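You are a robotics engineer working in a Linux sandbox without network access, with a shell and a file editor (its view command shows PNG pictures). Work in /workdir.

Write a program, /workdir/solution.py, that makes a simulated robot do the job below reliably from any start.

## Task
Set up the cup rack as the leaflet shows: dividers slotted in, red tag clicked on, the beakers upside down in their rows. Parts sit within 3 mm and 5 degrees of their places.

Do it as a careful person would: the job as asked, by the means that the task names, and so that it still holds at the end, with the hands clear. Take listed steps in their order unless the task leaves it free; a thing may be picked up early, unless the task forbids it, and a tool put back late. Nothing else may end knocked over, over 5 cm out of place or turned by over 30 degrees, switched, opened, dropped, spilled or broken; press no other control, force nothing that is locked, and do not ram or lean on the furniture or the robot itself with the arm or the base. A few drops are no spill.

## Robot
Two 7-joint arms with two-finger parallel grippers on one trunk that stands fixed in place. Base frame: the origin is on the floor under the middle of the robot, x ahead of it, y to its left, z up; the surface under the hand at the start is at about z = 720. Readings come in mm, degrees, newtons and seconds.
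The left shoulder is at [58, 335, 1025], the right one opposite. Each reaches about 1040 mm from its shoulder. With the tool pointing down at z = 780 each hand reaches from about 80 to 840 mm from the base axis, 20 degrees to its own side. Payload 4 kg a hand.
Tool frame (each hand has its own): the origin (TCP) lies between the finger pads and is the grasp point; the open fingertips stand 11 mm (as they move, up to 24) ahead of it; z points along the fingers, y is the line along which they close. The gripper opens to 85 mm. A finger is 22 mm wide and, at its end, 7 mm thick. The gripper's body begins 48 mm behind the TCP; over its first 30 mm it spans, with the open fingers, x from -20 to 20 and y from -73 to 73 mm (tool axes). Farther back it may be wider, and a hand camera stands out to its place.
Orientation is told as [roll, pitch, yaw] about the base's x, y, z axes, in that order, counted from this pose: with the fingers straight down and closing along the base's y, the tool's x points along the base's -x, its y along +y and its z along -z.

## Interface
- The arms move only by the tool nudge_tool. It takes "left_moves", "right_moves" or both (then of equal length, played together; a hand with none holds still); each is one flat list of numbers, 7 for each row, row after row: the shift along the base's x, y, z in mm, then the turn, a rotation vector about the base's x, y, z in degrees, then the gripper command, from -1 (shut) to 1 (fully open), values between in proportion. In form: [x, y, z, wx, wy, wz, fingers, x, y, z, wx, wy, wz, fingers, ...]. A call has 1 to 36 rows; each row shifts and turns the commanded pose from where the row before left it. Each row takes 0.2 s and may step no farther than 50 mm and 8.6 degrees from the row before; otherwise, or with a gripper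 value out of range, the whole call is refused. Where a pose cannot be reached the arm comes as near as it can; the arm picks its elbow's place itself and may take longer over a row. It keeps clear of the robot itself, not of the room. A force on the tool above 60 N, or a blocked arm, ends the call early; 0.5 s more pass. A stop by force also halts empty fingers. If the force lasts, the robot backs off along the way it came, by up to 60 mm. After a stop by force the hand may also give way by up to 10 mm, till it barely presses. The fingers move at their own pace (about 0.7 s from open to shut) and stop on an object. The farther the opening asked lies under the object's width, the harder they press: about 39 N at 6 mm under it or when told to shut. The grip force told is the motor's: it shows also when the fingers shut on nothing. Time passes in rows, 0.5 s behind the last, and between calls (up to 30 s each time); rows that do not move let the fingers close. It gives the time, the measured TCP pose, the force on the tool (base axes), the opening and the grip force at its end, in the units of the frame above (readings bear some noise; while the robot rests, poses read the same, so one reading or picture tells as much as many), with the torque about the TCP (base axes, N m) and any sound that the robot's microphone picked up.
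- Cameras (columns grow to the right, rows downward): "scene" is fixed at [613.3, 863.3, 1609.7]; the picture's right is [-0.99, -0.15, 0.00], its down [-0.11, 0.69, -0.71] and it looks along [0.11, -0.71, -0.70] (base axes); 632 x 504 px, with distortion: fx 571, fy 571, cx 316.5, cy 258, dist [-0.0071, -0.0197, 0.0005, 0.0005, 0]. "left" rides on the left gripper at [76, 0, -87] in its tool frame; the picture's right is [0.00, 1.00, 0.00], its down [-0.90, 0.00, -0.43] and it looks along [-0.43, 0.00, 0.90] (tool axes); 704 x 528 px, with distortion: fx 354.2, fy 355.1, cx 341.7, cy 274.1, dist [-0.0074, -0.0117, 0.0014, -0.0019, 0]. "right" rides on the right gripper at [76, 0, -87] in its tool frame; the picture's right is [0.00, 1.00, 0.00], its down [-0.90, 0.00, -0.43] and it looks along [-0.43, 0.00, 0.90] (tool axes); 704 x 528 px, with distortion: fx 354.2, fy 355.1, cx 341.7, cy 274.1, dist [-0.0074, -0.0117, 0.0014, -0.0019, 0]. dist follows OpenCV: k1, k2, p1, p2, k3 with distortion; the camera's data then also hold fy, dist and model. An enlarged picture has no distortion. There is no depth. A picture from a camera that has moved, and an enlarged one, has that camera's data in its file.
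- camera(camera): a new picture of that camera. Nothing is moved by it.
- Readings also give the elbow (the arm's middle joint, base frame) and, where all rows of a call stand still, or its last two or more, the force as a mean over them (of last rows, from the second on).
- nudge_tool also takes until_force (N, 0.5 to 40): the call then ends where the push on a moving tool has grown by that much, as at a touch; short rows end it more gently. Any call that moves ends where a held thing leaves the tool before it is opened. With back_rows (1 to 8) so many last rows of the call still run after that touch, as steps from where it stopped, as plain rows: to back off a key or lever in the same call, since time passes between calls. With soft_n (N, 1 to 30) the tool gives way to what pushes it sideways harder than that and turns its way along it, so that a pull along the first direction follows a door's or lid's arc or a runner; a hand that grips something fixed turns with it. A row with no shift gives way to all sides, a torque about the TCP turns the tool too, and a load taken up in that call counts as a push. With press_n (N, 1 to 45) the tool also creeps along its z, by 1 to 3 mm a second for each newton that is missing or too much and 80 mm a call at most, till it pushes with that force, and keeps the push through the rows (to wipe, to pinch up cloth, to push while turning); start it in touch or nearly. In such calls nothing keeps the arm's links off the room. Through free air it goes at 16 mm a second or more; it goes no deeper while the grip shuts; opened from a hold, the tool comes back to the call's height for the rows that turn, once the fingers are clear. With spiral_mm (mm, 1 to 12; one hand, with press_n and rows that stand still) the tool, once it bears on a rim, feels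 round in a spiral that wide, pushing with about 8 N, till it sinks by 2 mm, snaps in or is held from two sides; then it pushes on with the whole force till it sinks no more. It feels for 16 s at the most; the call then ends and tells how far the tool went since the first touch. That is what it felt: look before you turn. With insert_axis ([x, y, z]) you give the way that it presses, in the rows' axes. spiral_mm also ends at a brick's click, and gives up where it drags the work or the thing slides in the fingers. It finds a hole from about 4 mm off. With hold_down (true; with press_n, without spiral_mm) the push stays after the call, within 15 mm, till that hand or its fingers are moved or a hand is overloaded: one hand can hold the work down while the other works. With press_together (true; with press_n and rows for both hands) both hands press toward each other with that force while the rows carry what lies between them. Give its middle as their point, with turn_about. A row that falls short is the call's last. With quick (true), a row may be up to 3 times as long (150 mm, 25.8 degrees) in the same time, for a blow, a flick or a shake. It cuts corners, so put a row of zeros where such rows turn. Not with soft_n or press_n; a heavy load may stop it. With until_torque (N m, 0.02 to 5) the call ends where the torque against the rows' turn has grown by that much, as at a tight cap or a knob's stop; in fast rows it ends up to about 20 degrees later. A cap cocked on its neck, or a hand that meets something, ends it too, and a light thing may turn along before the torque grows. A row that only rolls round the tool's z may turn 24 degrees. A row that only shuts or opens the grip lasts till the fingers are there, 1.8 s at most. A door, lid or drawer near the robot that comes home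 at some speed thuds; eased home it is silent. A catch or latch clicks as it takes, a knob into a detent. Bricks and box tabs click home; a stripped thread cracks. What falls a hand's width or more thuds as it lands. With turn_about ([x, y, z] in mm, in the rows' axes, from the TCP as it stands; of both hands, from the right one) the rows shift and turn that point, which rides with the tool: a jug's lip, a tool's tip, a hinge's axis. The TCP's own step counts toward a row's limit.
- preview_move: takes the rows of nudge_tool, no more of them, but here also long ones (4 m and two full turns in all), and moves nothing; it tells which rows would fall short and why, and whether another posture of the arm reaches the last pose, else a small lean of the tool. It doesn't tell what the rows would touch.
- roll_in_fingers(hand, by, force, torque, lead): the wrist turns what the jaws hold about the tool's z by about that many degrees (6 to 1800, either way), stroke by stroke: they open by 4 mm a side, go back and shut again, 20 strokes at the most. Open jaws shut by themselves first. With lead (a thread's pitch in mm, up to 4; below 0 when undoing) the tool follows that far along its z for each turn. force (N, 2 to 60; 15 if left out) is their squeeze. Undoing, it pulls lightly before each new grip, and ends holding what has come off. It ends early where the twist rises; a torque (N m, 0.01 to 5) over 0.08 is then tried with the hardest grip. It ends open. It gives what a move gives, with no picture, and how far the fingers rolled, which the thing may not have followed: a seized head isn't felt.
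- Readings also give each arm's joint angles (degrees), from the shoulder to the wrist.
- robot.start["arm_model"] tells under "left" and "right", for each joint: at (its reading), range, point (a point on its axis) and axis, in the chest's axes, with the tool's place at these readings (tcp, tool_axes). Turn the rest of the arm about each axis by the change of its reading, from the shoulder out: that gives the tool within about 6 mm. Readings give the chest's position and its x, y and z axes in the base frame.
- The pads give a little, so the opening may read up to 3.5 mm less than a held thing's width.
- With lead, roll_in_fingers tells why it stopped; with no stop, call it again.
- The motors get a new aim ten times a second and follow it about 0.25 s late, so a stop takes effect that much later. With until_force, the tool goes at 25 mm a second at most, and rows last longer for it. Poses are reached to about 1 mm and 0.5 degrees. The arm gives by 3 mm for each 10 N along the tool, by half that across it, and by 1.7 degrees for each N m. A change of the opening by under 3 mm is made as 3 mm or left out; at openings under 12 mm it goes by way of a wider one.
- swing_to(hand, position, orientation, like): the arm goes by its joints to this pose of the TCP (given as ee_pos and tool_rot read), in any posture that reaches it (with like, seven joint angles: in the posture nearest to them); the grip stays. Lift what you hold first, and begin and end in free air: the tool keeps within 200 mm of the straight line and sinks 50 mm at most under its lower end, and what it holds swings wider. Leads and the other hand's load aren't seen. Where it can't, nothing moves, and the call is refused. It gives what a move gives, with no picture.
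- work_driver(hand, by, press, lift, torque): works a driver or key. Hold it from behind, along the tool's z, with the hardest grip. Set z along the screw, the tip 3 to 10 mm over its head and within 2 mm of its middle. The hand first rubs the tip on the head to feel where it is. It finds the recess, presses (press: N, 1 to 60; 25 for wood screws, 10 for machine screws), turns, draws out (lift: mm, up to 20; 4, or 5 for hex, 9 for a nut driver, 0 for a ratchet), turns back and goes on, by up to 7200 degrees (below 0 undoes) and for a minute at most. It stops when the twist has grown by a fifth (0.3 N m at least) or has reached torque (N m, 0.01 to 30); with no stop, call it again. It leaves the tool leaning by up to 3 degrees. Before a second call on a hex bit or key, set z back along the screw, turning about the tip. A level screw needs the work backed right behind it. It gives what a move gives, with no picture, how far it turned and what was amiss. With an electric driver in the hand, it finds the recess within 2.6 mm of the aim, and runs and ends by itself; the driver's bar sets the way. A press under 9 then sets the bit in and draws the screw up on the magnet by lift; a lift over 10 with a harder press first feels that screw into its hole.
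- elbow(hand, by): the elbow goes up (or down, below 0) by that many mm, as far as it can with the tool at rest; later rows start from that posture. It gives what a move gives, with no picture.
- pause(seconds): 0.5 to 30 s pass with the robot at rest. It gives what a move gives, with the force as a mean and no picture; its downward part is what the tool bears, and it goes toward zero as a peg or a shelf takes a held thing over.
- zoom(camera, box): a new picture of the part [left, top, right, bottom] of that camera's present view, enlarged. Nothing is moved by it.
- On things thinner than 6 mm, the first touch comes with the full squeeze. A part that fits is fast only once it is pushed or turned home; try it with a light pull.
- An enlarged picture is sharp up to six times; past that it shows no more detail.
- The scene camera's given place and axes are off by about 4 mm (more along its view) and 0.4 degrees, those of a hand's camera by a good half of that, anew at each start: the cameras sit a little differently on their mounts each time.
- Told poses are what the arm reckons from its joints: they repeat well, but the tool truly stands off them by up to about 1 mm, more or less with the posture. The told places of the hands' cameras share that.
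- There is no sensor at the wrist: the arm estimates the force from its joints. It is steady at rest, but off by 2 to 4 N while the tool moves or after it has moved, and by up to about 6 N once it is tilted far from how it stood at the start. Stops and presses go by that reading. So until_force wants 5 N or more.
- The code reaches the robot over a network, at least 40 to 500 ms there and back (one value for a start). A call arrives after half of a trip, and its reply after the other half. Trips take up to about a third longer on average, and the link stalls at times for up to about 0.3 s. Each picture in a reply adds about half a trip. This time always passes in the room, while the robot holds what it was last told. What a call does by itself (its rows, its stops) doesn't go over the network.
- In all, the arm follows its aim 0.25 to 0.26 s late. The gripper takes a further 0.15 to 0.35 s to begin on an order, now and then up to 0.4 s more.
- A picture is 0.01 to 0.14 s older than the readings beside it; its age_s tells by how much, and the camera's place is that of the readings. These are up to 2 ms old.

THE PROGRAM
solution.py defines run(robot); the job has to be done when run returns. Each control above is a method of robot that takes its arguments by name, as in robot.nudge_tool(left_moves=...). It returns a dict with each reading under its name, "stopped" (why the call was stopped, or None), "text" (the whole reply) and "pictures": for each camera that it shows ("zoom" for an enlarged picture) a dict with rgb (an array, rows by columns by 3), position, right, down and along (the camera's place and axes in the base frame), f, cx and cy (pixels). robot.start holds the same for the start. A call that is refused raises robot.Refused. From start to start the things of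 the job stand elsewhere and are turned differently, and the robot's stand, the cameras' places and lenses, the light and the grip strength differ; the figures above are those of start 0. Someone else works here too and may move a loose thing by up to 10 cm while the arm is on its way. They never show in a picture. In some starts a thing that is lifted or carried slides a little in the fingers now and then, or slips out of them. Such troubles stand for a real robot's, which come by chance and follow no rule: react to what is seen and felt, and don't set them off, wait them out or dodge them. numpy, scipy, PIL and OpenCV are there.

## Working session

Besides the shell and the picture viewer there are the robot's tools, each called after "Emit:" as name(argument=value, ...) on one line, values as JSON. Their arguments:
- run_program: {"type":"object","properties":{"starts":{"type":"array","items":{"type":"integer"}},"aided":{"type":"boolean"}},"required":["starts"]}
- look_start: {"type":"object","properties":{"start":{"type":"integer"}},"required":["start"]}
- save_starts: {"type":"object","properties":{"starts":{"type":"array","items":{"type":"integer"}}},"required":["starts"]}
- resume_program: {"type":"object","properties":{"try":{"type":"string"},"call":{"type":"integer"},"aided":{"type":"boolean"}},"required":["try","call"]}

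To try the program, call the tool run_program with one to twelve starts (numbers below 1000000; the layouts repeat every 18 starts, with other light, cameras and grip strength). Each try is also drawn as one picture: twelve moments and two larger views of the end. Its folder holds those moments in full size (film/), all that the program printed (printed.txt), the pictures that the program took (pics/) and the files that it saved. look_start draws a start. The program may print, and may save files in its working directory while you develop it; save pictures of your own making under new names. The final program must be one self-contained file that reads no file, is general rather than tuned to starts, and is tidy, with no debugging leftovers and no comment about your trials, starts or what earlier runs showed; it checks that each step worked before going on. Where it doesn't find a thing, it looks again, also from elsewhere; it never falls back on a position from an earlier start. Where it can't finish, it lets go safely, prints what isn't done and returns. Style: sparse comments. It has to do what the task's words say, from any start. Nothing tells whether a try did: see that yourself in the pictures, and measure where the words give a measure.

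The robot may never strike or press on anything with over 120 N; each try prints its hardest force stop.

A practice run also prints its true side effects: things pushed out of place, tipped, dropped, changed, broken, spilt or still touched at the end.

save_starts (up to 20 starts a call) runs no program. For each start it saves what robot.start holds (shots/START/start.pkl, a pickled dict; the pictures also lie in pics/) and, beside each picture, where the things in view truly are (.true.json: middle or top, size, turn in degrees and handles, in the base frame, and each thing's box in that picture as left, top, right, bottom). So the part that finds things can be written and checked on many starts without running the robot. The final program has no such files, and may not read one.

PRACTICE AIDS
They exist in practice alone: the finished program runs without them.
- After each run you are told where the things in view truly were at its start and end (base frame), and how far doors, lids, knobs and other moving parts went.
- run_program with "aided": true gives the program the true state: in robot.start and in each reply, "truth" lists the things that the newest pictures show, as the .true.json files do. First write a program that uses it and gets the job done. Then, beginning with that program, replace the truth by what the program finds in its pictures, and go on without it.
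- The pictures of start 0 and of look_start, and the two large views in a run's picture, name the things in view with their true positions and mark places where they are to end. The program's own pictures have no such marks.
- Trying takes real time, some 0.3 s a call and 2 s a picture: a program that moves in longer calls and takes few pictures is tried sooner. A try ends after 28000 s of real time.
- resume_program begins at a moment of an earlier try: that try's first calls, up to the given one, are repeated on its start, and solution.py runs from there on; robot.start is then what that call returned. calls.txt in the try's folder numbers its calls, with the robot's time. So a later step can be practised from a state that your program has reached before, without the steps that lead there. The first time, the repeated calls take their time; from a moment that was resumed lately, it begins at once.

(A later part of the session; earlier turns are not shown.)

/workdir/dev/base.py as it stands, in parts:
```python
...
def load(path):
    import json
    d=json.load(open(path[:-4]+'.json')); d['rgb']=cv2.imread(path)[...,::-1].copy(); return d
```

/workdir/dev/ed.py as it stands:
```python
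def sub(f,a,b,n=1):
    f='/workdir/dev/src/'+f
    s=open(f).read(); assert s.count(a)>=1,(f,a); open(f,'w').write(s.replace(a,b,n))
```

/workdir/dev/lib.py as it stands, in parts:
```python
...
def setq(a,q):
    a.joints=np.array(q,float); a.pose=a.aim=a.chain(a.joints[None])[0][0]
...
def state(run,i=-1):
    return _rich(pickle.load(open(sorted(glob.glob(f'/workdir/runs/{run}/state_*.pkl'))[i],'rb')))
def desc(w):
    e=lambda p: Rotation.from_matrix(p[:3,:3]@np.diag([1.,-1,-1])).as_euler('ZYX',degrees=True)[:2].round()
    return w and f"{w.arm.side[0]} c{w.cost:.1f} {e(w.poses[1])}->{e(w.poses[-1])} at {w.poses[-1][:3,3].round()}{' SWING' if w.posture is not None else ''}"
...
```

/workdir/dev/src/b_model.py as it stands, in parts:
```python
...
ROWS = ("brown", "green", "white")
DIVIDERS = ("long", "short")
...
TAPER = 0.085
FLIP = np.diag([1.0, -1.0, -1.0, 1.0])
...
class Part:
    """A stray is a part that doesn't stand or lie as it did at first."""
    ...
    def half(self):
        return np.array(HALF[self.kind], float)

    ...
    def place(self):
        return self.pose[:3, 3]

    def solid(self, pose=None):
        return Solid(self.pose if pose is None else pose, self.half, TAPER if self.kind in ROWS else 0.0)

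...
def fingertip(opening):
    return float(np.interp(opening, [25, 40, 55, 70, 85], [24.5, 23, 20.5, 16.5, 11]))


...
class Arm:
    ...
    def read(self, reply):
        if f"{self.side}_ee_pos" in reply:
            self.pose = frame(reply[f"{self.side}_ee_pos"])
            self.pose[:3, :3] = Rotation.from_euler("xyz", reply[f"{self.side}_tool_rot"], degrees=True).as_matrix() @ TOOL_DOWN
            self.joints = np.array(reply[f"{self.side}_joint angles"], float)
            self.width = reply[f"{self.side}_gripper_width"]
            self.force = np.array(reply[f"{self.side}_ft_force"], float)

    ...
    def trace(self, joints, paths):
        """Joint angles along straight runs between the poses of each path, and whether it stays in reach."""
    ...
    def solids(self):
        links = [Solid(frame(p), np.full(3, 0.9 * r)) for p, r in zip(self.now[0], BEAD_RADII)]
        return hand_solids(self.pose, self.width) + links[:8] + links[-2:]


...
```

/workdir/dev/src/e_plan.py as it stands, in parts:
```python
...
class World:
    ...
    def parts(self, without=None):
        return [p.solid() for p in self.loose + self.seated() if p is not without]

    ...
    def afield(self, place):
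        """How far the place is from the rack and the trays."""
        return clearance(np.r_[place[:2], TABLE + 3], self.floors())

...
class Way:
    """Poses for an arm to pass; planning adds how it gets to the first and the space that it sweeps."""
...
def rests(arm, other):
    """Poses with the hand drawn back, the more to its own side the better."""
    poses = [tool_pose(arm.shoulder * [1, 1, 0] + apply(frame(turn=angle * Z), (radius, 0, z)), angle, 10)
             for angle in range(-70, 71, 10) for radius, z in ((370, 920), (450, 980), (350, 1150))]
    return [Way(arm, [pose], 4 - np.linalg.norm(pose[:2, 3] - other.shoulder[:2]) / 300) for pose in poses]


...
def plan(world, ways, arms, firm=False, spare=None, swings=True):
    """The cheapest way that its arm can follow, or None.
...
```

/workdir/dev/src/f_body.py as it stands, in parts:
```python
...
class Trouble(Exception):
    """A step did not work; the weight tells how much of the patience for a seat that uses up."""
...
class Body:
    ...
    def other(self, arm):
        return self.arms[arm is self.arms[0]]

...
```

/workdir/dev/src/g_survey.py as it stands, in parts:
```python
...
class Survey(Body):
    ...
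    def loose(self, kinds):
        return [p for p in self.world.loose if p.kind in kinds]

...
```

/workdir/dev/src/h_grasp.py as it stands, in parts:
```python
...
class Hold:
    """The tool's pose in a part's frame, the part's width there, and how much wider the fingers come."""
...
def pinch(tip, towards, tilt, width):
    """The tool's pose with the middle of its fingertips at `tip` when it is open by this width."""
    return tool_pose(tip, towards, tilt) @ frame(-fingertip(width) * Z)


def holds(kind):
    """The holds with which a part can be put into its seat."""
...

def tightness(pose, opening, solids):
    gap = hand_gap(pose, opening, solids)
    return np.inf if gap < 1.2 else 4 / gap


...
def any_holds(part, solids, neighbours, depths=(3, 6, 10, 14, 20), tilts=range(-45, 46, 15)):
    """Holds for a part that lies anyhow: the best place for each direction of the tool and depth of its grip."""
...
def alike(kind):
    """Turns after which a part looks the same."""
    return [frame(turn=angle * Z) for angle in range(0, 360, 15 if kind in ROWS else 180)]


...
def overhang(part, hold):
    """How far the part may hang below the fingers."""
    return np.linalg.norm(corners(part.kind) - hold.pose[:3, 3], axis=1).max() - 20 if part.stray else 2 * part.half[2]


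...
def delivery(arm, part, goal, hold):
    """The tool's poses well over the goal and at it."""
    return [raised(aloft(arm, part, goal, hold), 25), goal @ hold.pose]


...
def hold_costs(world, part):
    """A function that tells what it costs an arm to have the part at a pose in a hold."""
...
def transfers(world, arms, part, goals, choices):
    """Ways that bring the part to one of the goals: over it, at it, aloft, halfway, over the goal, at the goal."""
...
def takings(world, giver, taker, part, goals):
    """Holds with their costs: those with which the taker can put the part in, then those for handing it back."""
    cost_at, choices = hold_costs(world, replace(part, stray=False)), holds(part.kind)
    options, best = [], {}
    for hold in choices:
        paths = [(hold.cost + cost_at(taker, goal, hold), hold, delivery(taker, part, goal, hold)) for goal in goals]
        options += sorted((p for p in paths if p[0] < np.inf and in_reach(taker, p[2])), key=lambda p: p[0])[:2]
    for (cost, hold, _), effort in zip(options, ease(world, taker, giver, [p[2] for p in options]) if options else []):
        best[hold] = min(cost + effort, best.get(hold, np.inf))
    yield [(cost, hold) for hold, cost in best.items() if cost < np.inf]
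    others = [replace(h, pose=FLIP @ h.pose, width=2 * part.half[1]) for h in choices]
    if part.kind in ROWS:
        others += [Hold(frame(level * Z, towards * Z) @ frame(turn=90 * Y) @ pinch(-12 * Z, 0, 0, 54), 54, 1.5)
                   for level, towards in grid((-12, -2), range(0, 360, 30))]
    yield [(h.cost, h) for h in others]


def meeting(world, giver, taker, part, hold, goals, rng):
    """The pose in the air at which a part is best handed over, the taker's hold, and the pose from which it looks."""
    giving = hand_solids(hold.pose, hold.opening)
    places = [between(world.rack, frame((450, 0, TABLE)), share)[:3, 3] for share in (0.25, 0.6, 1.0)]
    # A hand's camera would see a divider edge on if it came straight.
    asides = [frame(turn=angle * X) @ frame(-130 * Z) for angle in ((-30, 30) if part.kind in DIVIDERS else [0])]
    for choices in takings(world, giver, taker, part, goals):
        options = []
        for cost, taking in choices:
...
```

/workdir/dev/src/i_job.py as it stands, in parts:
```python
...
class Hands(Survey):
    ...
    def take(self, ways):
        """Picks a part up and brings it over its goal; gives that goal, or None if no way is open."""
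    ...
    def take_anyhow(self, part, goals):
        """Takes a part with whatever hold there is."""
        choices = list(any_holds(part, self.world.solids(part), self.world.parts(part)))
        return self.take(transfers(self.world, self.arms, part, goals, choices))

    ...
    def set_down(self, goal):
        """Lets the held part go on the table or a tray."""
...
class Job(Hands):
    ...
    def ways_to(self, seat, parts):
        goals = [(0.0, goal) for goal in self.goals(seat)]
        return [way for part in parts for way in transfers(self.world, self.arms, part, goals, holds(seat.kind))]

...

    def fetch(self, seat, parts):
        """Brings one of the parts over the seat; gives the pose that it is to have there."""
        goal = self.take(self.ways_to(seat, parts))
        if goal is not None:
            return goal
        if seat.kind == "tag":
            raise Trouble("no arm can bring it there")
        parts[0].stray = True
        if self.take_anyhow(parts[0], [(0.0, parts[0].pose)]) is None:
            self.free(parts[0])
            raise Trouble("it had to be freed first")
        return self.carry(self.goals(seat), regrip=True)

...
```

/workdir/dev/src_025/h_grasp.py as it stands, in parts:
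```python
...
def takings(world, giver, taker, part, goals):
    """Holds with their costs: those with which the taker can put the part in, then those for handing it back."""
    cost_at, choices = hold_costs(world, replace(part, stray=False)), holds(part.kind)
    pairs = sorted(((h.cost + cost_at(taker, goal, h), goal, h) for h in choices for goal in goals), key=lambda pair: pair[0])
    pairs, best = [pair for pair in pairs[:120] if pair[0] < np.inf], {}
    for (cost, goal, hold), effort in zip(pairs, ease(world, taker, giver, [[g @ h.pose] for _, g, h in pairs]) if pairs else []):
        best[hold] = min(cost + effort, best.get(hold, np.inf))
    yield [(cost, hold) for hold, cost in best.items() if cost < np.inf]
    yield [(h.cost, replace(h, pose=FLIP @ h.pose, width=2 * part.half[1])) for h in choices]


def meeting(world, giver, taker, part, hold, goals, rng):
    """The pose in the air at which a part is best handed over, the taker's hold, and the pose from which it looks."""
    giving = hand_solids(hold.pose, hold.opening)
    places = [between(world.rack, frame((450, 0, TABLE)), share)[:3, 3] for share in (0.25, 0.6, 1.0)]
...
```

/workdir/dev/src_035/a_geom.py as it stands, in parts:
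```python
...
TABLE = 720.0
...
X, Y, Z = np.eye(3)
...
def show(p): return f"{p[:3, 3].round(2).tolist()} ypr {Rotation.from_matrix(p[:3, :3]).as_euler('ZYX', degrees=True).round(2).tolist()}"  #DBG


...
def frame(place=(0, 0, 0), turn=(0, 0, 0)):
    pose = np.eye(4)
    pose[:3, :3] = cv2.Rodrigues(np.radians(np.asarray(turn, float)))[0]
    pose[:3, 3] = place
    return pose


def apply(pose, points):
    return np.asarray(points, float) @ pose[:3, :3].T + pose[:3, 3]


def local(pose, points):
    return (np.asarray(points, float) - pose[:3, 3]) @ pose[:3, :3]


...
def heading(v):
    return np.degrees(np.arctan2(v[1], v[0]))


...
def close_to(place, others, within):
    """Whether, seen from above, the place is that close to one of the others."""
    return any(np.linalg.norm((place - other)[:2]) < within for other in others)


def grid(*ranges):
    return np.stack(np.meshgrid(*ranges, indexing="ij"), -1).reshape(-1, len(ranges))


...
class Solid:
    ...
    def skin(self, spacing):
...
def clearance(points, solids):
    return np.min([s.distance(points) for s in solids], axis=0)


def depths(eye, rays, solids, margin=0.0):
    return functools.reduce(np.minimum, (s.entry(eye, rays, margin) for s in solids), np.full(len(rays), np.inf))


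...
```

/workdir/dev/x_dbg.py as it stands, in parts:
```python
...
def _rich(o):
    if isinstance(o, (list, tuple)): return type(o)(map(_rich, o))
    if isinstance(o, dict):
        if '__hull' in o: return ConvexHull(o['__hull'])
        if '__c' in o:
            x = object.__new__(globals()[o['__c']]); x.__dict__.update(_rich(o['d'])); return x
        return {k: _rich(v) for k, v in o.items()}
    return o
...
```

```bash
cd /workdir && grep -v " move " runs/042_start403/log.txt | grep -v "study\|^     \[" | cut -c1-220 | head -80; sed -n 18,60p runs/042_start403/log.txt | cut -c1-200
```

```text
CHECKPOINT 0
  rack [587.4, -447.15, 719.2] ypr [-135.64, -0.21, 0.23] share 0.91
noted []
noted []
found white [316.08, -587.55, 751.21] ypr [132.81, 41.27, -97.61] stray mouth 47.850503635070304
take white right cost 3.8 [316.08, -587.55, 751.21] ypr [132.81, 41.27, -97.61] -> [314.79, -587.43, 751.04] ypr [133.34, 41.27, -97.61] share 0.95 hold [-8.91, -10.07, -12.62] ypr [-131.52, -84.29, -0.0] 52.933227446007
  gripped at 876.1
  hand over failed: it can't be handed over
  hand over failed: it can't be handed over
  hand over failed: it can't be handed over
  hand over failed: it can't be handed over
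  hand over failed: it can't be handed over
  hand over failed: it can't be handed over
TROUBLE white beaker 4: no arm can bring it there
CHECKPOINT 33
  rack [587.37, -447.43, 719.14] ypr [-135.64, -0.2, 0.2] share 0.89
noted []
noted []
found white [438.38, -738.91, 752.39] ypr [-137.73, 11.78, -96.3] stray mouth 133.56129821625674
take white right cost 2.0 [438.38, -738.91, 752.39] ypr [-137.73, 11.78, -96.3] -> [440.1, -740.54, 752.27] ypr [-137.56, 11.78, -96.3] share 0.88 hold [-2.67, -12.72, -12.71] ypr [-101.85, -83.83, -0.0] 52.9395158267512
  gripped at 965.0
  hand over failed: it can't be handed over
  hand over failed: it can't be handed over
  hand over failed: it can't be handed over
  hand over failed: it can't be handed over
  hand over failed: it can't be handed over
  hand over failed: it can't be handed over
TROUBLE white beaker 4: no arm can bring it there
CHECKPOINT 63
  rack [587.45, -447.45, 718.95] ypr [-135.63, -0.18, 0.21] share 0.90
noted []
noted []
found white [431.4, -741.84, 753.42] ypr [-131.59, -37.31, -94.76] stray mouth 135.51811819473804
take white right cost 2.7 [431.4, -741.84, 753.42] ypr [-131.59, -37.31, -94.76] -> [432.48, -744.34, 753.01] ypr [-132.25, -37.31, -94.76] share 0.92 hold [8.39, -10.97, -12.1] ypr [-52.6, -86.21, -0.0] 52.9354363498022
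  gripped at 1049.6
  hand over failed: it can't be handed over
  hand over failed: it can't be handed over
  hand over failed: it can't be handed over
  hand over failed: it can't be handed over
  hand over failed: it can't be handed over
  hand over failed: it can't be handed over
TROUBLE white beaker 4: no arm can bring it there
CHECKPOINT 93
  rack [587.39, -447.17, 719.04] ypr [-135.64, -0.2, 0.22] share 0.93
noted []
noted []
found white [437.02, -735.49, 753.04] ypr [-133.4, -22.59, -94.01] stray mouth 135.05407083394584
take white right cost 2.1 [437.02, -735.49, 753.04] ypr [-133.4, -22.59, -94.01] -> [438.07, -737.95, 752.73] ypr [-134.2, -22.59, -94.01] share 0.92 hold [3.06, -7.34, -11.71] ypr [-67.36, -86.29, -0.0] 52.9375152810436
  gripped at 1139.3
  hand over failed: it can't be handed over
  hand over failed: it can't be handed over
  hand over failed: it can't be handed over
  hand over failed: it can't be handed over
  hand over failed: it can't be handed over
  hand over failed: it can't be handed over
TROUBLE white beaker 4: no arm can bring it there
CHECKPOINT 123
  rack [587.1, -447.43, 718.99] ypr [-135.62, -0.19, 0.24] share 0.89
noted []
noted []
found white [750.32, -192.71, 755.79] ypr [62.61, 85.51, 51.2] stray mouth -168.67679234155509
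take white right cost 3.1 [750.32, -192.71, 755.79] ypr [62.61, 85.51, 51.2] -> [753.14, -193.82, 756.11] ypr [62.32, 85.51, 51.2] share 0.93 hold [-17.95, 1.12, -15.52] ypr [176.5, -77.81, 0.0] 53.14341084699567
  gripped at 1230.1
  hand over failed: it can't be handed over
  hand over failed: it can't be handed over
  hand over failed: it can't be handed over
  hand over failed: it can't be handed over
  hand over failed: it can't be handed over
  hand over failed: it can't be handed over
TROUBLE white beaker 4: no arm can bring it there
CHECKPOINT 153
  rack [587.18, -446.96, 719.07] ypr [-135.61, -0.2, 0.2] share 0.94
noted []
noted []
found white [775.96, -190.5, 757.51] ypr [-162.54, 70.02, -168.0] stray mouth -175.28724627053762
take white right cost 4.0 [775.96, -190.5, 757.51] ypr [-162.54, 70.02, -168.0] -> [777.99, -192.19, 757.81] ypr [-163.15, 70.02, -168.0] share 1.00 hold [-11.17, -0.89, -20.48] ypr [-175.68, -55.48, 0.0] 53.712959724823
  gripped at 1319.5
  hand over failed: it can't be handed over
  hand over failed: it can't be handed over
  hand over failed: it can't be handed over
     [316.14, -587.09, 750.43] ypr [135.3, 22.34, -96.15] ['0.99 5.2', '0.54 0.4']
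  #16 847.4 move right 10 rows to [ 469.9 -455.6  884.9] off [ 0.6  0.1 -0.1] 0.31 w 85.2 F [ 0.7 -2.2  0.8] q [-20.  32. -29. 109.  50.  58. -87.]   
  study white [314.79, -586.02, 750.98] ypr [135.41, 38.2, -97.18] votes [0.87] [24.3] eye [ 521.8 -472.8  984.8]
     [316.08, -587.55, 750.82] ypr [132.81, 41.27, -97.61] ['1.00 7.8', '0.46 -1.9']
found white [316.08, -587.55, 751.21] ypr [132.81, 41.27, -97.61] stray mouth 47.850503635070304
  #18 865.4 move left 14 rows to [453.6 108.7 980. ] off [-0.2  0.7 -1.2] 0.41 w 84.9 F [-0.4 -0.6 -0.5] q [ 31.  16.   3. 101.  -2.  52.   3.]   
  #19 868.5 move right 11 rows to [ 323.6 -579.2  845. ] off [ 0.6  0.7 -0.6] 0.40 w 64.5 F [ 0.7 -0.8 -0.5] q [ -59.   26.  -20.  118.   15.   37. -104.]   
  #20 869.5 move left 1 rows to [453.6 108.7 980. ] off [-0.5  0.6 -0.4] 0.44 w 84.9 F [-1.   0.1 -0.9] q [ 31.  16.   3. 101.  -2.  53.   3.]   
take white right cost 3.8 [316.08, -587.55, 751.21] ypr [132.81, 41.27, -97.61] -> [314.79, -587.43, 751.04] ypr [133.34, 41.27, -97.61] share 0.95 hold [-8.91, -10.07, -12.62] ypr [-131.52, -84.29, -
  #22 871.8 move right 2 rows to [ 322.2 -579.   795.7] off [ 0.2  0.3 -0.3] 0.25 w 67.2 F [ 0.3 -2.7  0.9] q [ -57.   33.  -18.  121.   20.   29. -108.]   
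  #23 873.9 move right 7 rows to [ 322.2 -579.   764.5] off [0.4 0.3 0. ] 0.25 w 67.2 F [ 0.  -0.1  1.4] q [ -54.   37.  -14.  122.   22.   23. -109.] {'until_force': 8}  
  #24 876.1 move right 1 rows to [ 322.2 -579.   764.5] off [ 0.3  0.3 -0.3] 0.12 w 51.3 F [ 0.3 -1.1  1.3] q [ -54.   37.  -14.  122.   22.   23. -110.]   
  gripped at 876.1
  #25 879.0 move right 11 rows to [ 322.2 -579.   815.7] off [0.6 0.3 0.4] 0.12 w 51.3 F [-0.6 -1.9 -1.7] q [ -57.   30.  -18.  120.   17.   32. -105.] {'until_force': 25}  
  #26 880.3 move right 3 rows to [ 322.2 -579.   885. ] off [-0.1  0.2  0.6] 0.32 w 51.3 F [ 0.3 -1.4 -0.7] q [ -62.   22.  -24.  115.   12.   45. -101.]   
  #27 881.1 move right 1 rows to [ 323.6 -579.2  885. ] off [-0.3  0.  -0.1] 0.32 w 51.3 F [ 0.  -0.9  0.1] q [ -62.   22.  -24.  115.   12.   45. -101.]   
  #28 882.2 move left 1 rows to [453.6 108.7 980. ] off [-0.5  0.7 -0.4] 0.44 w 84.9 F [-0.6  0.5 -0.7] q [ 31.  16.   3. 101.  -2.  53.   3.]   
  hand over failed: it can't be handed over
  #29 884.1 move left 1 rows to [453.6 108.7 980. ] off [-0.5  0.7 -0.4] 0.44 w 84.9 F [-0.9  0.5 -0.6] q [ 31.  16.   3. 101.  -2.  53.   3.]   
  hand over failed: it can't be handed over
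  #30 886.0 move left 1 rows to [453.6 108.7 980. ] off [-0.5  0.7 -0.4] 0.44 w 84.9 F [-0.8  0.5 -0.5] q [ 31.  16.   3. 101.  -2.  53.   3.]   
  hand over failed: it can't be handed over
  #31 887.9 move left 1 rows to [453.6 108.7 980. ] off [-0.5  0.7 -0.4] 0.44 w 84.9 F [-0.7  0.4 -0.7] q [ 31.  16.   3. 101.  -2.  53.   3.]   
  hand over failed: it can't be handed over
  #32 890.0 move left 1 rows to [453.6 108.7 980. ] off [-0.5  0.7 -0.4] 0.44 w 84.9 F [-0.4  0.5 -0.5] q [ 31.  16.   3. 101.  -2.  53.   3.]   
  hand over failed: it can't be handed over
  #33 891.9 move left 1 rows to [453.6 108.7 980. ] off [-0.5  0.7 -0.4] 0.44 w 84.9 F [-0.7  0.5 -0.8] q [ 31.  16.   3. 101.  -2.  53.   3.]   
  hand over failed: it can't be handed over
TROUBLE white beaker 4: no arm can bring it there
CHECKPOINT 33
  #34 896.7 move right 15 rows to [ 429.5 -727.6  886.1] off [ 0.8 -0.6 -0. ] 0.32 w 51.3 F [-1.  -0.5 -0.8] q [-72.  41. -42.  91.  35.  51. -27.]   
  #35 902.5 move right 25 rows to [ 429.5 -727.6  761.6] off [ 0.8 -0.2  6.5] 0.34 w 51.3 F [-0.1 -0.9  2.4] q [-67.  50. -33.  96.  45.  36. -36.] {'until_force': 6} stopped in row 25 (right hand): t
  #36 903.8 move right 1 rows to [ 430.3 -727.8  768.1] off [-0.1  0.1 -0.1] 0.00 w 64.5 F [-0.1 -0.9  2.1] q [-67.  50. -33.  96.  45.  36. -36.]   
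  #37 905.2 move right 3 rows to [ 430.2 -727.9  798.1] off [0.  0.2 0.3] 0.10 w 64.5 F [ 0.1 -2.3  0.4] q [-69.  48. -35.  96.  42.  39. -33.]   
  #38 906.5 move right 2 rows to [ 430.2 -727.9  847. ] off [ 0.5 -0.   0.4] 0.10 w 64.5 F [-0.4 -0.4 -0.1] q [-71.  44. -39.  93.  38.  46. -30.]   
  #39 909.1 move right 9 rows to [ 536.8 -436.1 1035.9] off [-0.3  1.1  0.4] 0.58 w 85.2 F [ 0.3 -2.2  0.1] q [-52.  26. -59.  91.  29.  64. -24.]   
  rack [587.37, -447.43, 719.14] ypr [-135.64, -0.2, 0.2] share 0.89
  #41 914.3 move right 7 rows to [ 343.6 -630.4 1036.7] off [0.4 1.1 0.1] 0.31 w 85.2 F [ 0.  -2.1 -0.5] q [-96.  12. -58. 103.  14.  57. -13.]   
noted []
noted []
  #43 921.2 move right 9 rows to [ 466.7 -623.4  879. ] off [0.  0.3 0.9] 0.36 w 85.2 F [-0.2 -0.4  0.9] q [-49.  29. -28. 115.  60.  29. -71.]   
  study white [439.85, -738.59, 754.21] ypr [-138.96, 2.32, -100.65] votes [0.99] [27.9] eye [ 494.  -646.4  987.1]
  #45 926.8 move right 6 rows to [ 374.4 -789.7  892.3] off [ 0.9  1.2 -0. ] 0.54 w 85.2 F [-0.5 -1.7  0.4] q [-71.  42. -31.  81.  29.  60. -59.]   
```

```bash
cd /workdir && cat dev/x_drop.py; sed -n 1,160p dev/src/b_model.py; grep -n "def clearance" -A8 dev/src/a_geom.py; grep -n "def close_to" -A5 dev/src/*.py
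```

```text
# artificial slips: DROPS maps a seat name to the share of the carry at which the part is let go
_reach, _fill = Hands.reach, Job.fill
def fill(self, seat, parts):
    self.seat_name = seat.name
    return _fill(self, seat, parts)
def reach(self, arm, poses, pace=FREE, opening=None, **options):
    name = getattr(self, 'seat_name', None)
    if self.load and self.load.path and poses[0] is self.load.path[0] and name in DROPS:
        poses = self.load.path
        share = DROPS.pop(name)
        if share is None: share = np.random.default_rng(int(abs(self.robot.start['left_ee_pos'][0]) * 10) + self.calls).uniform(0, 3)
        k = min(int(share), 2)
        stop = between(([arm.aim] + poses)[k], poses[k], share - k)
        _reach(self, arm, poses[:k] + [stop], pace)
        log('DROP', name, share, show(self.load.pose))
        squeeze = arm.opening
        self.move(arm, [arm.aim], opening=arm.width + 12)
        self.move(arm, [arm.aim], opening=squeeze)
        raise Trouble('artificial drop')
    return _reach(self, arm, poses, pace, opening, **options)
Hands.reach, Job.fill = reach, fill

# ---------------------------------------------------------------- the things

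# The rack's frame lies under its middle: x along the rows, y from the tag's side to the back.
RACK_HALF, RACK_WALL, RACK_FLOOR, RACK_RIM = np.array([142.5, 108.0]), 6.0, 8.0, 54.0
MESH = (RACK_HALF - RACK_WALL) / [12, 9]
PITCH = 69.0
TONGUE = np.array([100.0, -117.0])
LEDGE, LEDGE_TOP, TONGUE_TOP = np.array([100.0, -116.5]), 34.0, 49.0
TRAY_HALF, TRAY_FLOOR, TRAY_RIM = np.array([147.5, 112.5]), 6.0, 17.0
RING = (15.5, 18.7)
ROWS = ("brown", "green", "white")
DIVIDERS = ("long", "short")
# A part's frame lies in its middle, with z up as it sits in the rack.
HALF = {"long": (135.5, 1.5, 21), "short": (101, 1.5, 21), "tag": (15, 6, 15), **dict.fromkeys(ROWS, (28, 28, 37))}
TAPER = 0.085
FLIP = np.diag([1.0, -1.0, -1.0, 1.0])
NOTCHES = {"long": grid((-PITCH, 0, PITCH), [0], [12]), "short": grid((-PITCH / 2, PITCH / 2), [0], [-12])}


def ring(count):
    angle = np.linspace(0, 2 * np.pi, count, endpoint=False)
    return np.c_[np.cos(angle), np.sin(angle), 0 * angle]


@functools.cache
def corners(kind):
    half = np.array(HALF[kind], float)
    if kind in ROWS:
        return np.vstack([ring(24) * (half[0] - TAPER * (z + half[2])) + z * Z for z in (-half[2], half[2] - 1)])
    signs = grid((-1, 1), (-1, 1), (-1, 1))
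    if kind in DIVIDERS:
        return np.vstack([signs * (half - 3 * axis) for axis in (X, Z)])
    rounding = np.where(signs[:, 2:] > 0, 0.9, 0.4)
    return np.vstack([signs * (half - rounding * (1 - axis)) for axis in (X, Y, Z)])


@functools.cache
def surface(kind, count):
    """Points spread evenly over a part, and their normals."""
    hull = ConvexHull(corners(kind))
    a, b, c = hull.points[hull.simplices].transpose(1, 0, 2)
    areas = np.cumsum(np.linalg.norm(np.cross(b - a, c - a), axis=1))
    k = np.searchsorted(areas, (np.arange(count) + 0.5) / count * areas[-1])
    u, v = np.sort(np.arange(count)[:, None] * [0.7549, 0.5698] % 1).T[..., None]
    return u * a[k] + (v - u) * b[k] + (1 - v) * c[k], hull.equations[k, :3]


@dataclass(eq=False)
class Part:
    """A stray is a part that doesn't stand or lie as it did at first."""
    kind: str
    pose: np.ndarray
    stray: bool = False

    @property
    def half(self):
        return np.array(HALF[self.kind], float)

    @property
    def place(self):
        return self.pose[:3, 3]

    def solid(self, pose=None):
        return Solid(self.pose if pose is None else pose, self.half, TAPER if self.kind in ROWS else 0.0)

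    def freedom(self, play):
        """Shifts along and turns about its axes that move its ends by about `play`."""
        return np.r_[np.full(3, play), np.degrees(play / np.sqrt((self.half ** 2).sum() - self.half ** 2))]

    def outskirts(self, pose=None):
        return apply(self.pose if pose is None else pose, corners(self.kind))


@dataclass(eq=False)
class Seat:
    """Where a part belongs, in the rack's frame; for a beaker, also where it was seen and how far off it may be left."""
    name: str
    kind: str
    pose: np.ndarray
    filled: bool = False
    seen: np.ndarray = None
    play: float = 1.6


def seats():
    level = RACK_FLOOR + 21
    for name, row in (("back", 0.5), ("front", -0.5)):
        yield Seat(f"{name} long divider", "long", frame((0, row * PITCH, level)))
    for name, column in (("right", 1), ("middle", 0), ("left", -1)):
        yield Seat(f"{name} short divider", "short", frame((column * PITCH, 0, level), 90 * Z))
    yield Seat("red tag", "tag", frame((*TONGUE, LEDGE_TOP + 15)))
    for row, colour in enumerate(ROWS):
        for column in range(4):
            place = ((column - 1.5) * PITCH, (1 - row) * PITCH, RACK_FLOOR + 37)
            yield Seat(f"{colour} beaker {column + 1}", colour, frame(place))


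def rim_solids(pose, half, wall, height):
    (a, b), (c, d) = half, half - wall
    spans = [((-a, a), (k * d, k * b)) for k in (-1, 1)] + [((k * c, k * a), (-b, b)) for k in (-1, 1)]
    return [block(pose, xs, ys, (0, height)) for xs, ys in spans]


def rack_solids(pose):
    return rim_solids(pose, RACK_HALF, RACK_WALL, RACK_RIM) + [
        block(pose, *(LEDGE[:, None] + [[-18, 18], [-8.5, 8.5]]), (LEDGE_TOP - 4, LEDGE_TOP)),
        block(pose, *(TONGUE[:, None] + [[-11, 11], [-2, 2]]), (LEDGE_TOP, TONGUE_TOP)),
        block(pose, (-RACK_HALF[0], RACK_HALF[0]), (-RACK_HALF[1], RACK_HALF[1]), (0, RACK_FLOOR))]


def tray_solids(pose):
    return rim_solids(pose, TRAY_HALF, 4.0, TRAY_RIM) + [Solid(raised(pose, 3), np.r_[TRAY_HALF, 3])]


def clip_solids(divider):
    return [block(divider, (x - 8, x + 8), (-5.5, 5.5), (-21, -7)) for x in (-65, 65)]


# ---------------------------------------------------------------- the robot's shape and kinematics

CAMERA = np.array([76.0, 0.0, -87.0])
CAMERA_LEAN = 25.5
WRIST = 309.5
FULL_OPENING = 85.0
TOOL_DOWN = np.diag([-1.0, 1.0, -1.0])


def tool_pose(place, towards, tilt):
    """The tool with its camera on the side `towards` and its fingers leaning that way by `tilt`."""
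    return frame(place, towards * Z) @ frame(turn=-tilt * Y) @ frame(turn=180 * X)


def fingertip(opening):
    return float(np.interp(opening, [25, 40, 55, 70, 85], [24.5, 23, 20.5, 16.5, 11]))


def jaw_solids(pose, opening):
    w, tip = opening / 2, fingertip(opening)
    solids = [block(pose, (-20, 20), (-40, 40), (-92, -48))]
    for k in (-1, 1):
        solids += [block(pose, (-11, 11), (k * w, k * (w + 7)), (tip - 38, tip)),
                   block(pose, (-11, 11), (k * (w + 7), k * (w + 13)), (tip - 40, tip - 6)),
                   block(pose, (-15, 15), (k * w, k * (w + 32)), (tip - 60, tip - 42)),
                   block(pose, (-19, 19), (k * w / 2, k * (64 + w / 4)), (-92, tip - 60))]
    return solids


def hand_solids(pose, opening):
    return jaw_solids(pose, opening) + [
        block(pose, (-38, 38), (-38, 38), (-200, -92)), block(pose, (-55, -28), (-18, 18), (-123, -82)),
        block(pose, (64, 102), (-20, 20), (-118, -82)), block(pose, (38, 83), (-50, 50), (-178, -130))]


HAND_BEADS = np.array([[0, 0, 0, 26], [0, 40, -55, 36], [0, -40, -55, 36], [0, 0, -120, 52], [82, 0, -100, 27],
                       [58, 25, -155, 33], [58, -25, -155, 33], [0, 0, -185, 42], [0, 0, -245, 44]], float)
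UPPER_ARM, FOREARM = np.array([0.35, 0.6, 0.8, 1.0]), np.array([0.25, 0.5, 0.75, 1.0])
BEAD_RADII = np.r_[np.full(4, 50.0), np.full(4, 47.0), HAND_BEADS[:, 3]]
TRUNK = [block(np.eye(4), (-80, 30), (-50, 50), (0, 1700)), block(np.eye(4), (-80, 80), (-90, 90), (1400, 1600)),
         block(np.eye(4), (-100, 180), (-470, 470), (0, 745))]
127:def clearance(points, solids):
128-    return np.min([s.distance(points) for s in solids], axis=0)
129-
130-
131-def depths(eye, rays, solids, margin=0.0):
132-    return functools.reduce(np.minimum, (s.entry(eye, rays, margin) for s in solids), np.full(len(rays), np.inf))
133-
134-
135-def hidden(eye, points, solids, margin=0.0):
dev/src/a_geom.py:76:def close_to(place, others, within):
dev/src/a_geom.py-77-    """Whether, seen from above, the place is that close to one of the others."""
dev/src/a_geom.py-78-    return any(np.linalg.norm((place - other)[:2]) < within for other in others)
dev/src/a_geom.py-79-
dev/src/a_geom.py-80-
dev/src/a_geom.py-81-def grid(*ranges):
```

```bash
cd /workdir && cat > /tmp/e.py <<'EOF'
exec(open('dev/ed.py').read())
sub('i_job.py', '''    def fetch(self, seat, parts):
        """Brings one of the parts over the seat; gives the pose that it is to have there."""
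        goal = self.take(self.ways_to(seat, parts))
        if goal is not None:
            return goal
        if seat.kind == "tag":
            raise Trouble("no arm can bring it there")
        parts[0].stray = True
''', '''    def free_stands(self, part):
        """Poses for a beaker where one stood at first, on the spots with most room."""
        others, middle = self.world.parts(part), self.stores[ROWS]
        spots = [spot for spot in self.stands if close_to(spot, [middle], 160) and clearance(spot, others) > 36]
        spots.sort(key=lambda spot: 0.2 * np.linalg.norm(spot - middle) - min(clearance(spot, others), 100))
        return [(rank / 2, frame(spot) @ turn) for rank, spot in enumerate(spots[:3]) for turn in alike(part.kind)[::2]]

    def fetch(self, seat, parts):
        """Brings one of the parts over the seat; gives the pose that it is to have there."""
        goal = self.take(self.ways_to(seat, parts))
        if goal is not None:
            return goal
        if seat.kind == "tag":
            raise Trouble("no arm can bring it there")
        parts[0].stray = True
        if seat.kind in ROWS and -0.5 < parts[0].pose[2, 2] < 0.99:
            goal = self.take_anyhow(parts[0], self.free_stands(parts[0]))
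            if goal is not None:
                self.set_down(goal)
                self.world.loose.append(Part(seat.kind, frame(goal[:3, 3])))
                return self.fetch(seat, self.world.loose[-1:])
''')
sub('h_grasp.py', '''    others = [replace(h, pose=FLIP @ h.pose, width=2 * part.half[1]) for h in choices]
    if part.kind in ROWS:
        others += [Hold(frame(level * Z, towards * Z) @ frame(turn=90 * Y) @ pinch(-12 * Z, 0, 0, 54), 54, 1.5)
                   for level, towards in grid((-12, -2), range(0, 360, 30))]
    yield [(h.cost, h) for h in others]
''', '''    yield [(h.cost, replace(h, pose=FLIP @ h.pose, width=2 * part.half[1])) for h in choices]
    if part.kind in ROWS:
        sides = [frame(level * Z, towards * Z) @ frame(turn=90 * Y) for level, towards in grid((-12, -2), range(0, 360, 30))]
        yield [(0.0, Hold(side @ pinch(-12 * Z, 0, 0, 54), 54, 0.0)) for side in sides]
    yield [(h.cost, h) for h in choices]
''')
sub('h_grasp.py', '''"""Holds with their costs: those with which the taker can put the part in, then those for handing it back."""''',
 '''"""Holds with their costs, the most useful sort first: those with which the taker can put the part in."""''')
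EOF
python3 /tmp/e.py; cat > /tmp/t2.py <<'EOF'
exec(open('/workdir/dev/lib.py').read())
log=lambda *a:None
rng=np.random.default_rng(int(sys.argv[2]))
for f in sorted(glob.glob(f'/workdir/runs/{sys.argv[1]}/state_*.pkl'))[6:18:3]+[sorted(glob.glob(f'/workdir/runs/{sys.argv[1]}/state_*.pkl'))[17]]:
  for trial in range(4):
    job=_rich(pickle.load(open(f,'rb'))); job.load=None; w=job.world
    seat=[s for s in w.seats if not s.filled]
    if not seat: continue
    seat=seat[0]
    p=job.loose([seat.kind])[0]; w.loose.remove(p)
    for k in range(2000):
        t=rng.uniform(-0.3,1.0); place=job.stores[ROWS]*(1-t)+w.rack[:3,3]*t+rng.normal(size=3)*70
        ground=place[2]=0
        place[2]=900; g=900-depths(place,-Z[None],w.solids())[0]
        pose=frame((*place[:2],g+25.2),rng.uniform(0,360)*Z)@frame(turn=95*Y)
        part=Part(seat.kind,pose,True)
        if g<TABLE+7 and clearance(part.solid().skin(5),w.solids()).min()>-0.8 and w.afield(place)<60: break
    w.loose.append(part)
    t0=time.time()
    direct=plan(w,job.ways_to(seat,[part]),job.arms)
    ch=list(any_holds(part,w.solids(part),w.parts(part)))
    ways=transfers(w,job.arms,part,job.free_stands(part),ch)
    way=plan(w,ways,job.arms)
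    print(seat.name,local(w.rack,part.place).round(),'head %.0f'%heading(pose[:3,2]),'direct',bool(direct),'holds',len(ch),'ways',len(ways),desc(way),way and 'rel %.0f'%np.degrees(np.arccos(-way.about[2].pose[2,2])),'%.1fs'%(time.time()-t0),flush=True)
EOF
(python3 /tmp/t2.py 041_start403 1 > /tmp/a.txt 2>&1 &  python3 /tmp/t2.py 041_start401 2 > /tmp/b.txt 2>&1; wait); cut -c1-230 /tmp/a.txt /tmp/b.txt
```

```text
brown beaker 1 [138. 170.  26.] head -139 direct False holds 66 ways 0 None None 4.7s
brown beaker 1 [406. -33.  32.] head 48 direct False holds 50 ways 0 None None 5.0s
brown beaker 1 [347. 210.  26.] head 172 direct False holds 55 ways 0 None None 4.3s
brown beaker 1 [465.  76.  26.] head 59 direct False holds 56 ways 0 None None 5.3s
brown beaker 4 [333. -35.  30.] head -8 direct False holds 29 ways 0 None None 4.4s
brown beaker 4 [409. -38.  30.] head -133 direct False holds 50 ways 0 None None 6.1s
brown beaker 4 [290. -10.  31.] head 13 direct False holds 8 ways 0 None None 3.5s
brown beaker 4 [330. -36.  31.] head -59 direct False holds 46 ways 0 None None 3.8s
green beaker 3 [351. -25.  31.] head -176 direct False holds 36 ways 0 None None 4.2s
green beaker 3 [346. -44.  31.] head 4 direct False holds 40 ways 34 r c12.8 [ 4. 45.]->[-90. -50.] at [ 395. -675.  790.] rel 50 4.5s
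green beaker 3 [296.  20.  31.] head 167 direct False holds 56 ways 7 None None 4.8s
green beaker 3 [260.  -5.  31.] head -62 direct False holds 51 ways 5 r c32.9 [-62.  30.]->[-90. -65.] at [ 395. -665.  800.] SWING rel 65 4.9s
white beaker 2 [272.  54.  30.] head -87 direct False holds 70 ways 34 None None 5.0s
white beaker 2 [315.   5.  30.] head -28 direct False holds 62 ways 34 None None 5.4s
white beaker 2 [329.  53.  30.] head -24 direct False holds 70 ways 34 None None 5.6s
white beaker 2 [269.  29.  30.] head -48 direct False holds 65 ways 34 None None 4.6s
white beaker 4 [279. -36.  31.] head 114 direct False holds 70 ways 25 r c14.8 [114.  30.]->[-90. -65.] at [ 395. -681.  757.] SWING rel 65 6.6s
white beaker 4 [474. -13.  24.] head -89 direct False holds 70 ways 66 None None 6.2s
white beaker 4 [248.  77.  31.] head 139 direct False holds 70 ways 66 r c10.4 [139.  45.]->[-60. -50.] at [ 439. -627.  760.] rel 50 7.5s
white beaker 4 [317. -94.  31.] head 109 direct False holds 70 ways 0 None None 5.5s
brown beaker 1 [-12. 166.  25.] head 71 direct False holds 61 ways 0 None None 3.4s
brown beaker 1 [361. -31.  30.] head 177 direct False holds 38 ways 0 None None 4.0s
brown beaker 1 [419. -95.  24.] head 16 direct False holds 43 ways 0 None None 3.9s
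brown beaker 1 [155. 205.  24.] head -116 direct False holds 63 ways 0 None None 3.8s
brown beaker 4 [239. -29.  30.] head -137 direct False holds 0 ways 0 None None 3.1s
brown beaker 4 [427.   0.  24.] head 151 direct False holds 47 ways 0 None None 3.9s
brown beaker 4 [258. 190.  24.] head -119 direct False holds 48 ways 0 None None 3.2s
brown beaker 4 [272. -11.  30.] head 75 direct False holds 2 ways 0 None None 3.2s
green beaker 3 [200.  45.  32.] head 163 direct False holds 55 ways 1 None None 5.0s
green beaker 3 [250.  36.  32.] head -94 direct False holds 49 ways 0 None None 3.2s
green beaker 3 [302. -25.  32.] head 54 direct False holds 44 ways 0 None None 3.9s
green beaker 3 [191.   2.  32.] head -179 direct False holds 45 ways 0 None None 4.4s
white beaker 2 [255. -35.  32.] head 166 direct False holds 59 ways 8 r c14.4 [166.  30.]->[-30. -65.] at [ 828. -290.  760.] SWING rel 65 4.3s
white beaker 2 [258.  81.  32.] head 40 direct False holds 70 ways 0 None None 3.3s
white beaker 2 [438.   3.  26.] head -72 direct False holds 70 ways 0 None None 3.8s
white beaker 2 [ 96. 166.  26.] head 173 direct False holds 55 ways 0 None None 3.8s
white beaker 4 [315.  13.  32.] head 114 direct False holds 70 ways 85 r c4.6 [114.  45.]->[  0. -50.] at [ 684. -293.  762.] rel 50 5.4s
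white beaker 4 [278.  59.  32.] head -45 direct False holds 70 ways 0 None None 4.5s
white beaker 4 [247.   3.  32.] head -94 direct False holds 65 ways 85 r c5.2 [-94.  30.]->[  0. -65.] at [ 758. -295.  756.] rel 65 5.5s
white beaker 4 [249.  19.  32.] head -76 direct False holds 65 ways 0 None None 3.9s
```

```bash
cd /workdir && cat > /tmp/e.py <<'EOF'
exec(open('dev/ed.py').read())
s=open('dev/src/i_job.py').read()
a=s.index('    def free_stands'); b=s.index('    def fetch')
s=s[:a]+s[b:]
a=s.index('        if seat.kind in ROWS and -0.5 <'); b=s.index('        if self.take_anyhow(parts[0], [(0.0')
s=s[:a]+s[b:]
open('dev/src/i_job.py','w').write(s)
EOF
python3 /tmp/e.py; cat > /tmp/t3.py <<'EOF'
exec(open('/workdir/dev/lib.py').read())
log=lambda *a:None
job=_rich(pickle.load(open('/workdir/runs/041_start403/trouble_428.pkl','rb')))
job.load=None
w=job.world
seat=[s for s in w.seats if not s.filled][0]
w.loose=[]
L,R=job.arms
part=Part('white',frame((552,-335,902)),True)
goals=job.goals(seat)
def hp(p,e):
    m=frame(p); m[:3,:3]=Rotation.from_euler('ZYX',e,degrees=True).as_matrix(); return m
for seed,h0 in enumerate([Hold(hp([-8.91,-10.07,-12.62],[-131.52,-84.29,0]),52,0,13),Hold(hp([-14.46,0,-25.5],[0,15,0]),53,0,13),Hold(hp([-1.87,0,-37.23],[0,0,0]),56,0,13),Hold(hp([-11.17,-0.89,-20.48],[-175.68,-55.48,0]),53,0,13)]):
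    rng=np.random.default_rng(seed)
    giver,taker,hold=R,L,h0
    print('start',show(h0.pose))
    for k in range(6):
        setq(L,[29,16,1,101,-1,53,2]); setq(R,[-61,16,0,101,0,53,1])
        giver.hanging,taker.hanging=overhang(part,hold),0
        t0=time.time()
        try: pose,hold,look=meeting(w,giver,taker,part,hold,goals,rng)
        except Trouble as t: print('  ',t); break
        print('  ',taker.side,show(hold.pose),'at',pose[:3,3].round(),'%.1fs'%(time.time()-t0))
        giver,taker=taker,giver
        if giver is R and hold.pose[2,2]<-0.5: break
EOF
python3 /tmp/t3.py
```

```text
start [-8.91, -10.07, -12.62] ypr [-131.52, -84.29, -0.0]
   left [-4.37, 1.17, 31.56] ypr [-15.0, -12.0, 180.0] at [ 553. -335.  890.] 5.4s
   right [-7.51, -4.33, -12.0] ypr [30.0, 90.0, 0.0] at [ 553. -335.  914.] 6.9s
   left [-4.37, 1.17, 31.56] ypr [-15.0, -12.0, 180.0] at [ 553. -335.  905.] 4.9s
   right [-7.51, -4.33, -12.0] ypr [30.0, 90.0, 0.0] at [ 553. -335.  914.] 7.3s
   left [-4.37, 1.17, 31.56] ypr [-15.0, -12.0, 180.0] at [ 553. -335.  905.] 5.2s
   right [-7.51, -4.33, -12.0] ypr [30.0, 90.0, 0.0] at [ 553. -335.  914.] 7.5s
start [-14.46, 0.0, -25.5] ypr [0.0, 15.0, 0.0]
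   it can't be handed over
start [-1.87, 0.0, -37.23] ypr [0.0, 0.0, 0.0]
   left [-4.33, -7.51, -2.0] ypr [60.0, 90.0, 0.0] at [ 553. -335.  914.] 1.7s
   right [-4.37, -1.17, 35.06] ypr [15.0, -12.0, 180.0] at [ 553. -335.  901.] 2.9s
start [-11.17, -0.89, -20.48] ypr [-175.68, -55.48, 0.0]
   left [-8.15, 0.0, 32.29] ypr [0.0, -22.0, 180.0] at [ 553. -335.  886.] 5.6s
   right [-4.33, -7.51, -12.0] ypr [60.0, 90.0, 0.0] at [ 553. -335.  914.] 7.0s
   left [-4.37, -1.17, 31.56] ypr [15.0, -12.0, 180.0] at [ 553. -335.  905.] 5.5s
   right [-4.33, -7.51, -12.0] ypr [60.0, 90.0, 0.0] at [ 553. -335.  914.] 7.0s
   left [-3.92, -2.26, 31.56] ypr [30.0, -12.0, 180.0] at [ 553. -335.  906.] 5.5s
   right [0.0, -8.67, -12.0] ypr [90.0, 90.0, 0.0] at [ 553. -335.  915.] 6.8s<sys>:0: UserWarning: Gimbal lock detected. Setting third angle to zero since it is not possible to uniquely determine all angles.
```

```bash
cd /workdir && cat > /tmp/e.py <<'EOF'
exec(open('dev/ed.py').read())
s=open('dev/src/h_grasp.py').read()
a=s.index('    yield [(h.cost, replace(h, pose=FLIP'); b=s.index('def meeting')
s=s[:a]+'''    for sort in passing_holds(part.kind):
        yield [(hold.cost, hold) for hold in sort]


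'''+s[b:]
open('dev/src/h_grasp.py','w').write(s)
sub('h_grasp.py','''def tightness(pose''','''def passing_holds(kind):
    """Holds for a hand that only keeps a part while the other takes it anew, the most useful sort first."""
    if kind in DIVIDERS:
        return [[replace(hold, pose=FLIP @ hold.pose) for hold in holds(kind)], holds(kind)]

    def sides(*levels):
        return [Hold(frame(level * Z, towards * Z) @ frame(turn=90 * Y) @ pinch(-12 * Z, 0, 0, 52), 52 - 2 * TAPER * level, 0.0)
                for level, towards in grid(levels, range(0, 360, 15))]

    mouths = [Hold(FLIP @ pinch((17 + 11 * np.sin(np.radians(tilt))) * Z, towards, tilt, 56), 56, tilt / 30)
              for towards, tilt in grid(range(0, 360, 15), (0, 15, 30))]
    return [mouths, sides(-12, -2), holds(kind), sides(18)]


def tightness(pose''')
EOF
python3 /tmp/e.py; cat > /tmp/t3.py <<'EOF'
exec(open('/workdir/dev/lib.py').read())
import warnings; warnings.simplefilter('ignore')
log=lambda *a:None
run,idx,seatname,first=sys.argv[1:5]
job=state(run,int(idx))
job.load=None
w=job.world
seat=[s for s in w.seats if s.name==seatname][0]; seat.filled=False
w.loose=[]
L,R=job.arms
goals=job.goals(seat)
rng=np.random.default_rng(int(sys.argv[5]))
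def name(h):
    c=h.pose[2,2]; tip=apply(h.pose,fingertip(h.width)*Z)[2]
    return ('B' if c<-0.7 else 'M' if c>0.7 else 'S')+'(%.0f,%.0f)'%(np.degrees(np.arccos(abs(c))),tip)
part=Part(seat.kind,frame((552,-335,902)),True)
print('able',[a.side for a in job.arms if next(takings(w,job.other(a),a,part,goals))])
for trial in range(8):
    pose=frame((*job.stores[ROWS][:2],TABLE+31))@frame(turn=95*Y) if trial%2 else frame((*job.stores[ROWS][:2],TABLE+43))@FLIP
    p=Part(seat.kind,pose,True)
    ch=sorted(any_holds(p,w.solids(),w.parts()),key=lambda h:h.cost+2*rng.random())
    hold=ch[0]
    giver,taker=(R,L) if first=='R' else (L,R)
    out=[name(hold)]
    for k in range(6):
        for a in job.arms:
            way=plan(w,rests(a,job.other(a)),job.arms,firm=True)
            if way: setq(a,way.posture if way.posture is not None else a.trace(a.joints[None],np.array([[a.aim,*way.lead,*way.poses]]))[0][0,-1])
        giver.hanging,taker.hanging=overhang(part,hold),0
        try: pose,hold,look=meeting(w,giver,taker,part,hold,goals,rng)
        except Trouble as t: out.append(str(t)); break
        out.append(taker.side[0]+name(hold))
        giver,taker=taker,giver
        cost_at=hold_costs(w,part); giver.hanging=overhang(part,hold)
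        if plan(w,[x for x in (Way(giver,delivery(giver,part,g,hold),cost_at(giver,g,hold)) for g in goals) if x.cost<np.inf],job.arms): out.append('OK'); break
        giver.hanging=0
    for a in job.arms: a.hanging=0
    print(' '.join(out),flush=True)
EOF
(python3 /tmp/t3.py 041_start403 17 "white beaker 4" R 1 > /tmp/a.txt 2>&1 &  python3 /tmp/t3.py 041_start401 9 "brown beaker 4" R 2 > /tmp/b.txt 2>&1; wait); cat /tmp/a.txt /tmp/b.txt
```

```text
able ['right']
M(0,-17) lS(90,-2) rB(12,14) OK
S(85,-11) lB(12,10) rS(90,-2) lM(0,-17) rS(90,-2) lM(0,-17) rS(90,-2)
M(15,-5) lS(90,-12) rB(12,14) OK
S(85,-10) lB(12,10) rS(90,-12) lB(12,10) rM(30,-22) lS(90,-2) rB(12,14) OK
M(0,-17) lS(90,-2) rB(12,14) OK
S(85,-10) lB(12,10) rS(90,-12) lB(12,10) rS(90,-12) lB(12,10) rS(90,-12)
M(0,-17) lS(90,-2) rB(12,14) OK
S(85,-10) lB(12,10) rS(90,-12) lB(12,10) rS(90,-12) lB(12,10) rS(90,-12)
able ['left', 'right']
M(0,-17) lB(32,17) OK
S(85,-10) lB(32,17) OK
M(0,-17) lB(32,17) OK
S(85,-10) lB(32,17) OK
M(15,-5) lB(32,17) OK
S(85,-10) lB(32,17) OK
M(15,-5) lB(32,17) OK
S(85,-10) lB(32,17) OK
```

```bash
cd /workdir && cat > /tmp/e.py <<'EOF'
exec(open('dev/ed.py').read())
sub('h_grasp.py','''    mouths = [Hold(FLIP @ pinch((17 + 11 * np.sin(np.radians(tilt))) * Z, towards, tilt, 56), 56, tilt / 30)
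              for towards, tilt in grid(range(0, 360, 15), (0, 15, 30))]
    return [mouths, sides(-12, -2), holds(kind), sides(18)]
''','''    # The hands can't well point straight at each other.
    bottoms = [Hold(pinch(17 * Z, towards, 32, 47.5), 47.5, 0.0) for towards in range(0, 360, 15)]
    mouths = [Hold(FLIP @ pinch(20 * Z, towards, 32, 56), 56, 0.0) for towards in range(0, 360, 15)]
    return [mouths, sides(-12, -2), bottoms, sides(19)]
''')
EOF
python3 /tmp/e.py; (python3 /tmp/t3.py 041_start403 17 "white beaker 4" R 1 > /tmp/a.txt 2>&1 &  python3 /tmp/t3.py 041_start403 17 "white beaker 4" L 2 > /tmp/b.txt 2>&1; wait); cat /tmp/a.txt /tmp/b.txt
```

```text
able ['right']
M(0,-17) lS(90,-2) rB(12,14) OK
S(85,-11) lB(32,17) rM(32,-20) lS(90,-2) rB(12,14) OK
M(15,-5) lS(90,-12) rB(12,14) OK
S(85,-10) lB(32,17) rM(32,-20) lS(90,-2) rB(12,14) OK
M(0,-17) lS(90,-2) rB(12,14) OK
S(85,-10) lB(32,17) rM(32,-20) lS(90,-2) rB(12,14) OK
M(0,-17) lS(90,-2) rB(12,14) OK
S(85,-10) lB(32,17) rM(32,-20) lS(90,-2) rB(12,14) OK
able ['right']
M(0,-17) rS(90,-2) lM(32,-20) rS(90,-2) lM(32,-20) rS(90,-2) lM(32,-20)
S(85,-10) rB(12,14) OK
M(15,-9) rB(12,14) OK
S(85,-11) rB(12,14) OK
M(15,-9) rB(12,14) OK
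S(85,-10) rB(12,14) OK
M(0,-17) rS(90,-2) lM(32,-20) rS(90,-2) lM(32,-20) rS(90,-2) lM(32,-20)
S(85,-10) rB(12,14) OK
```

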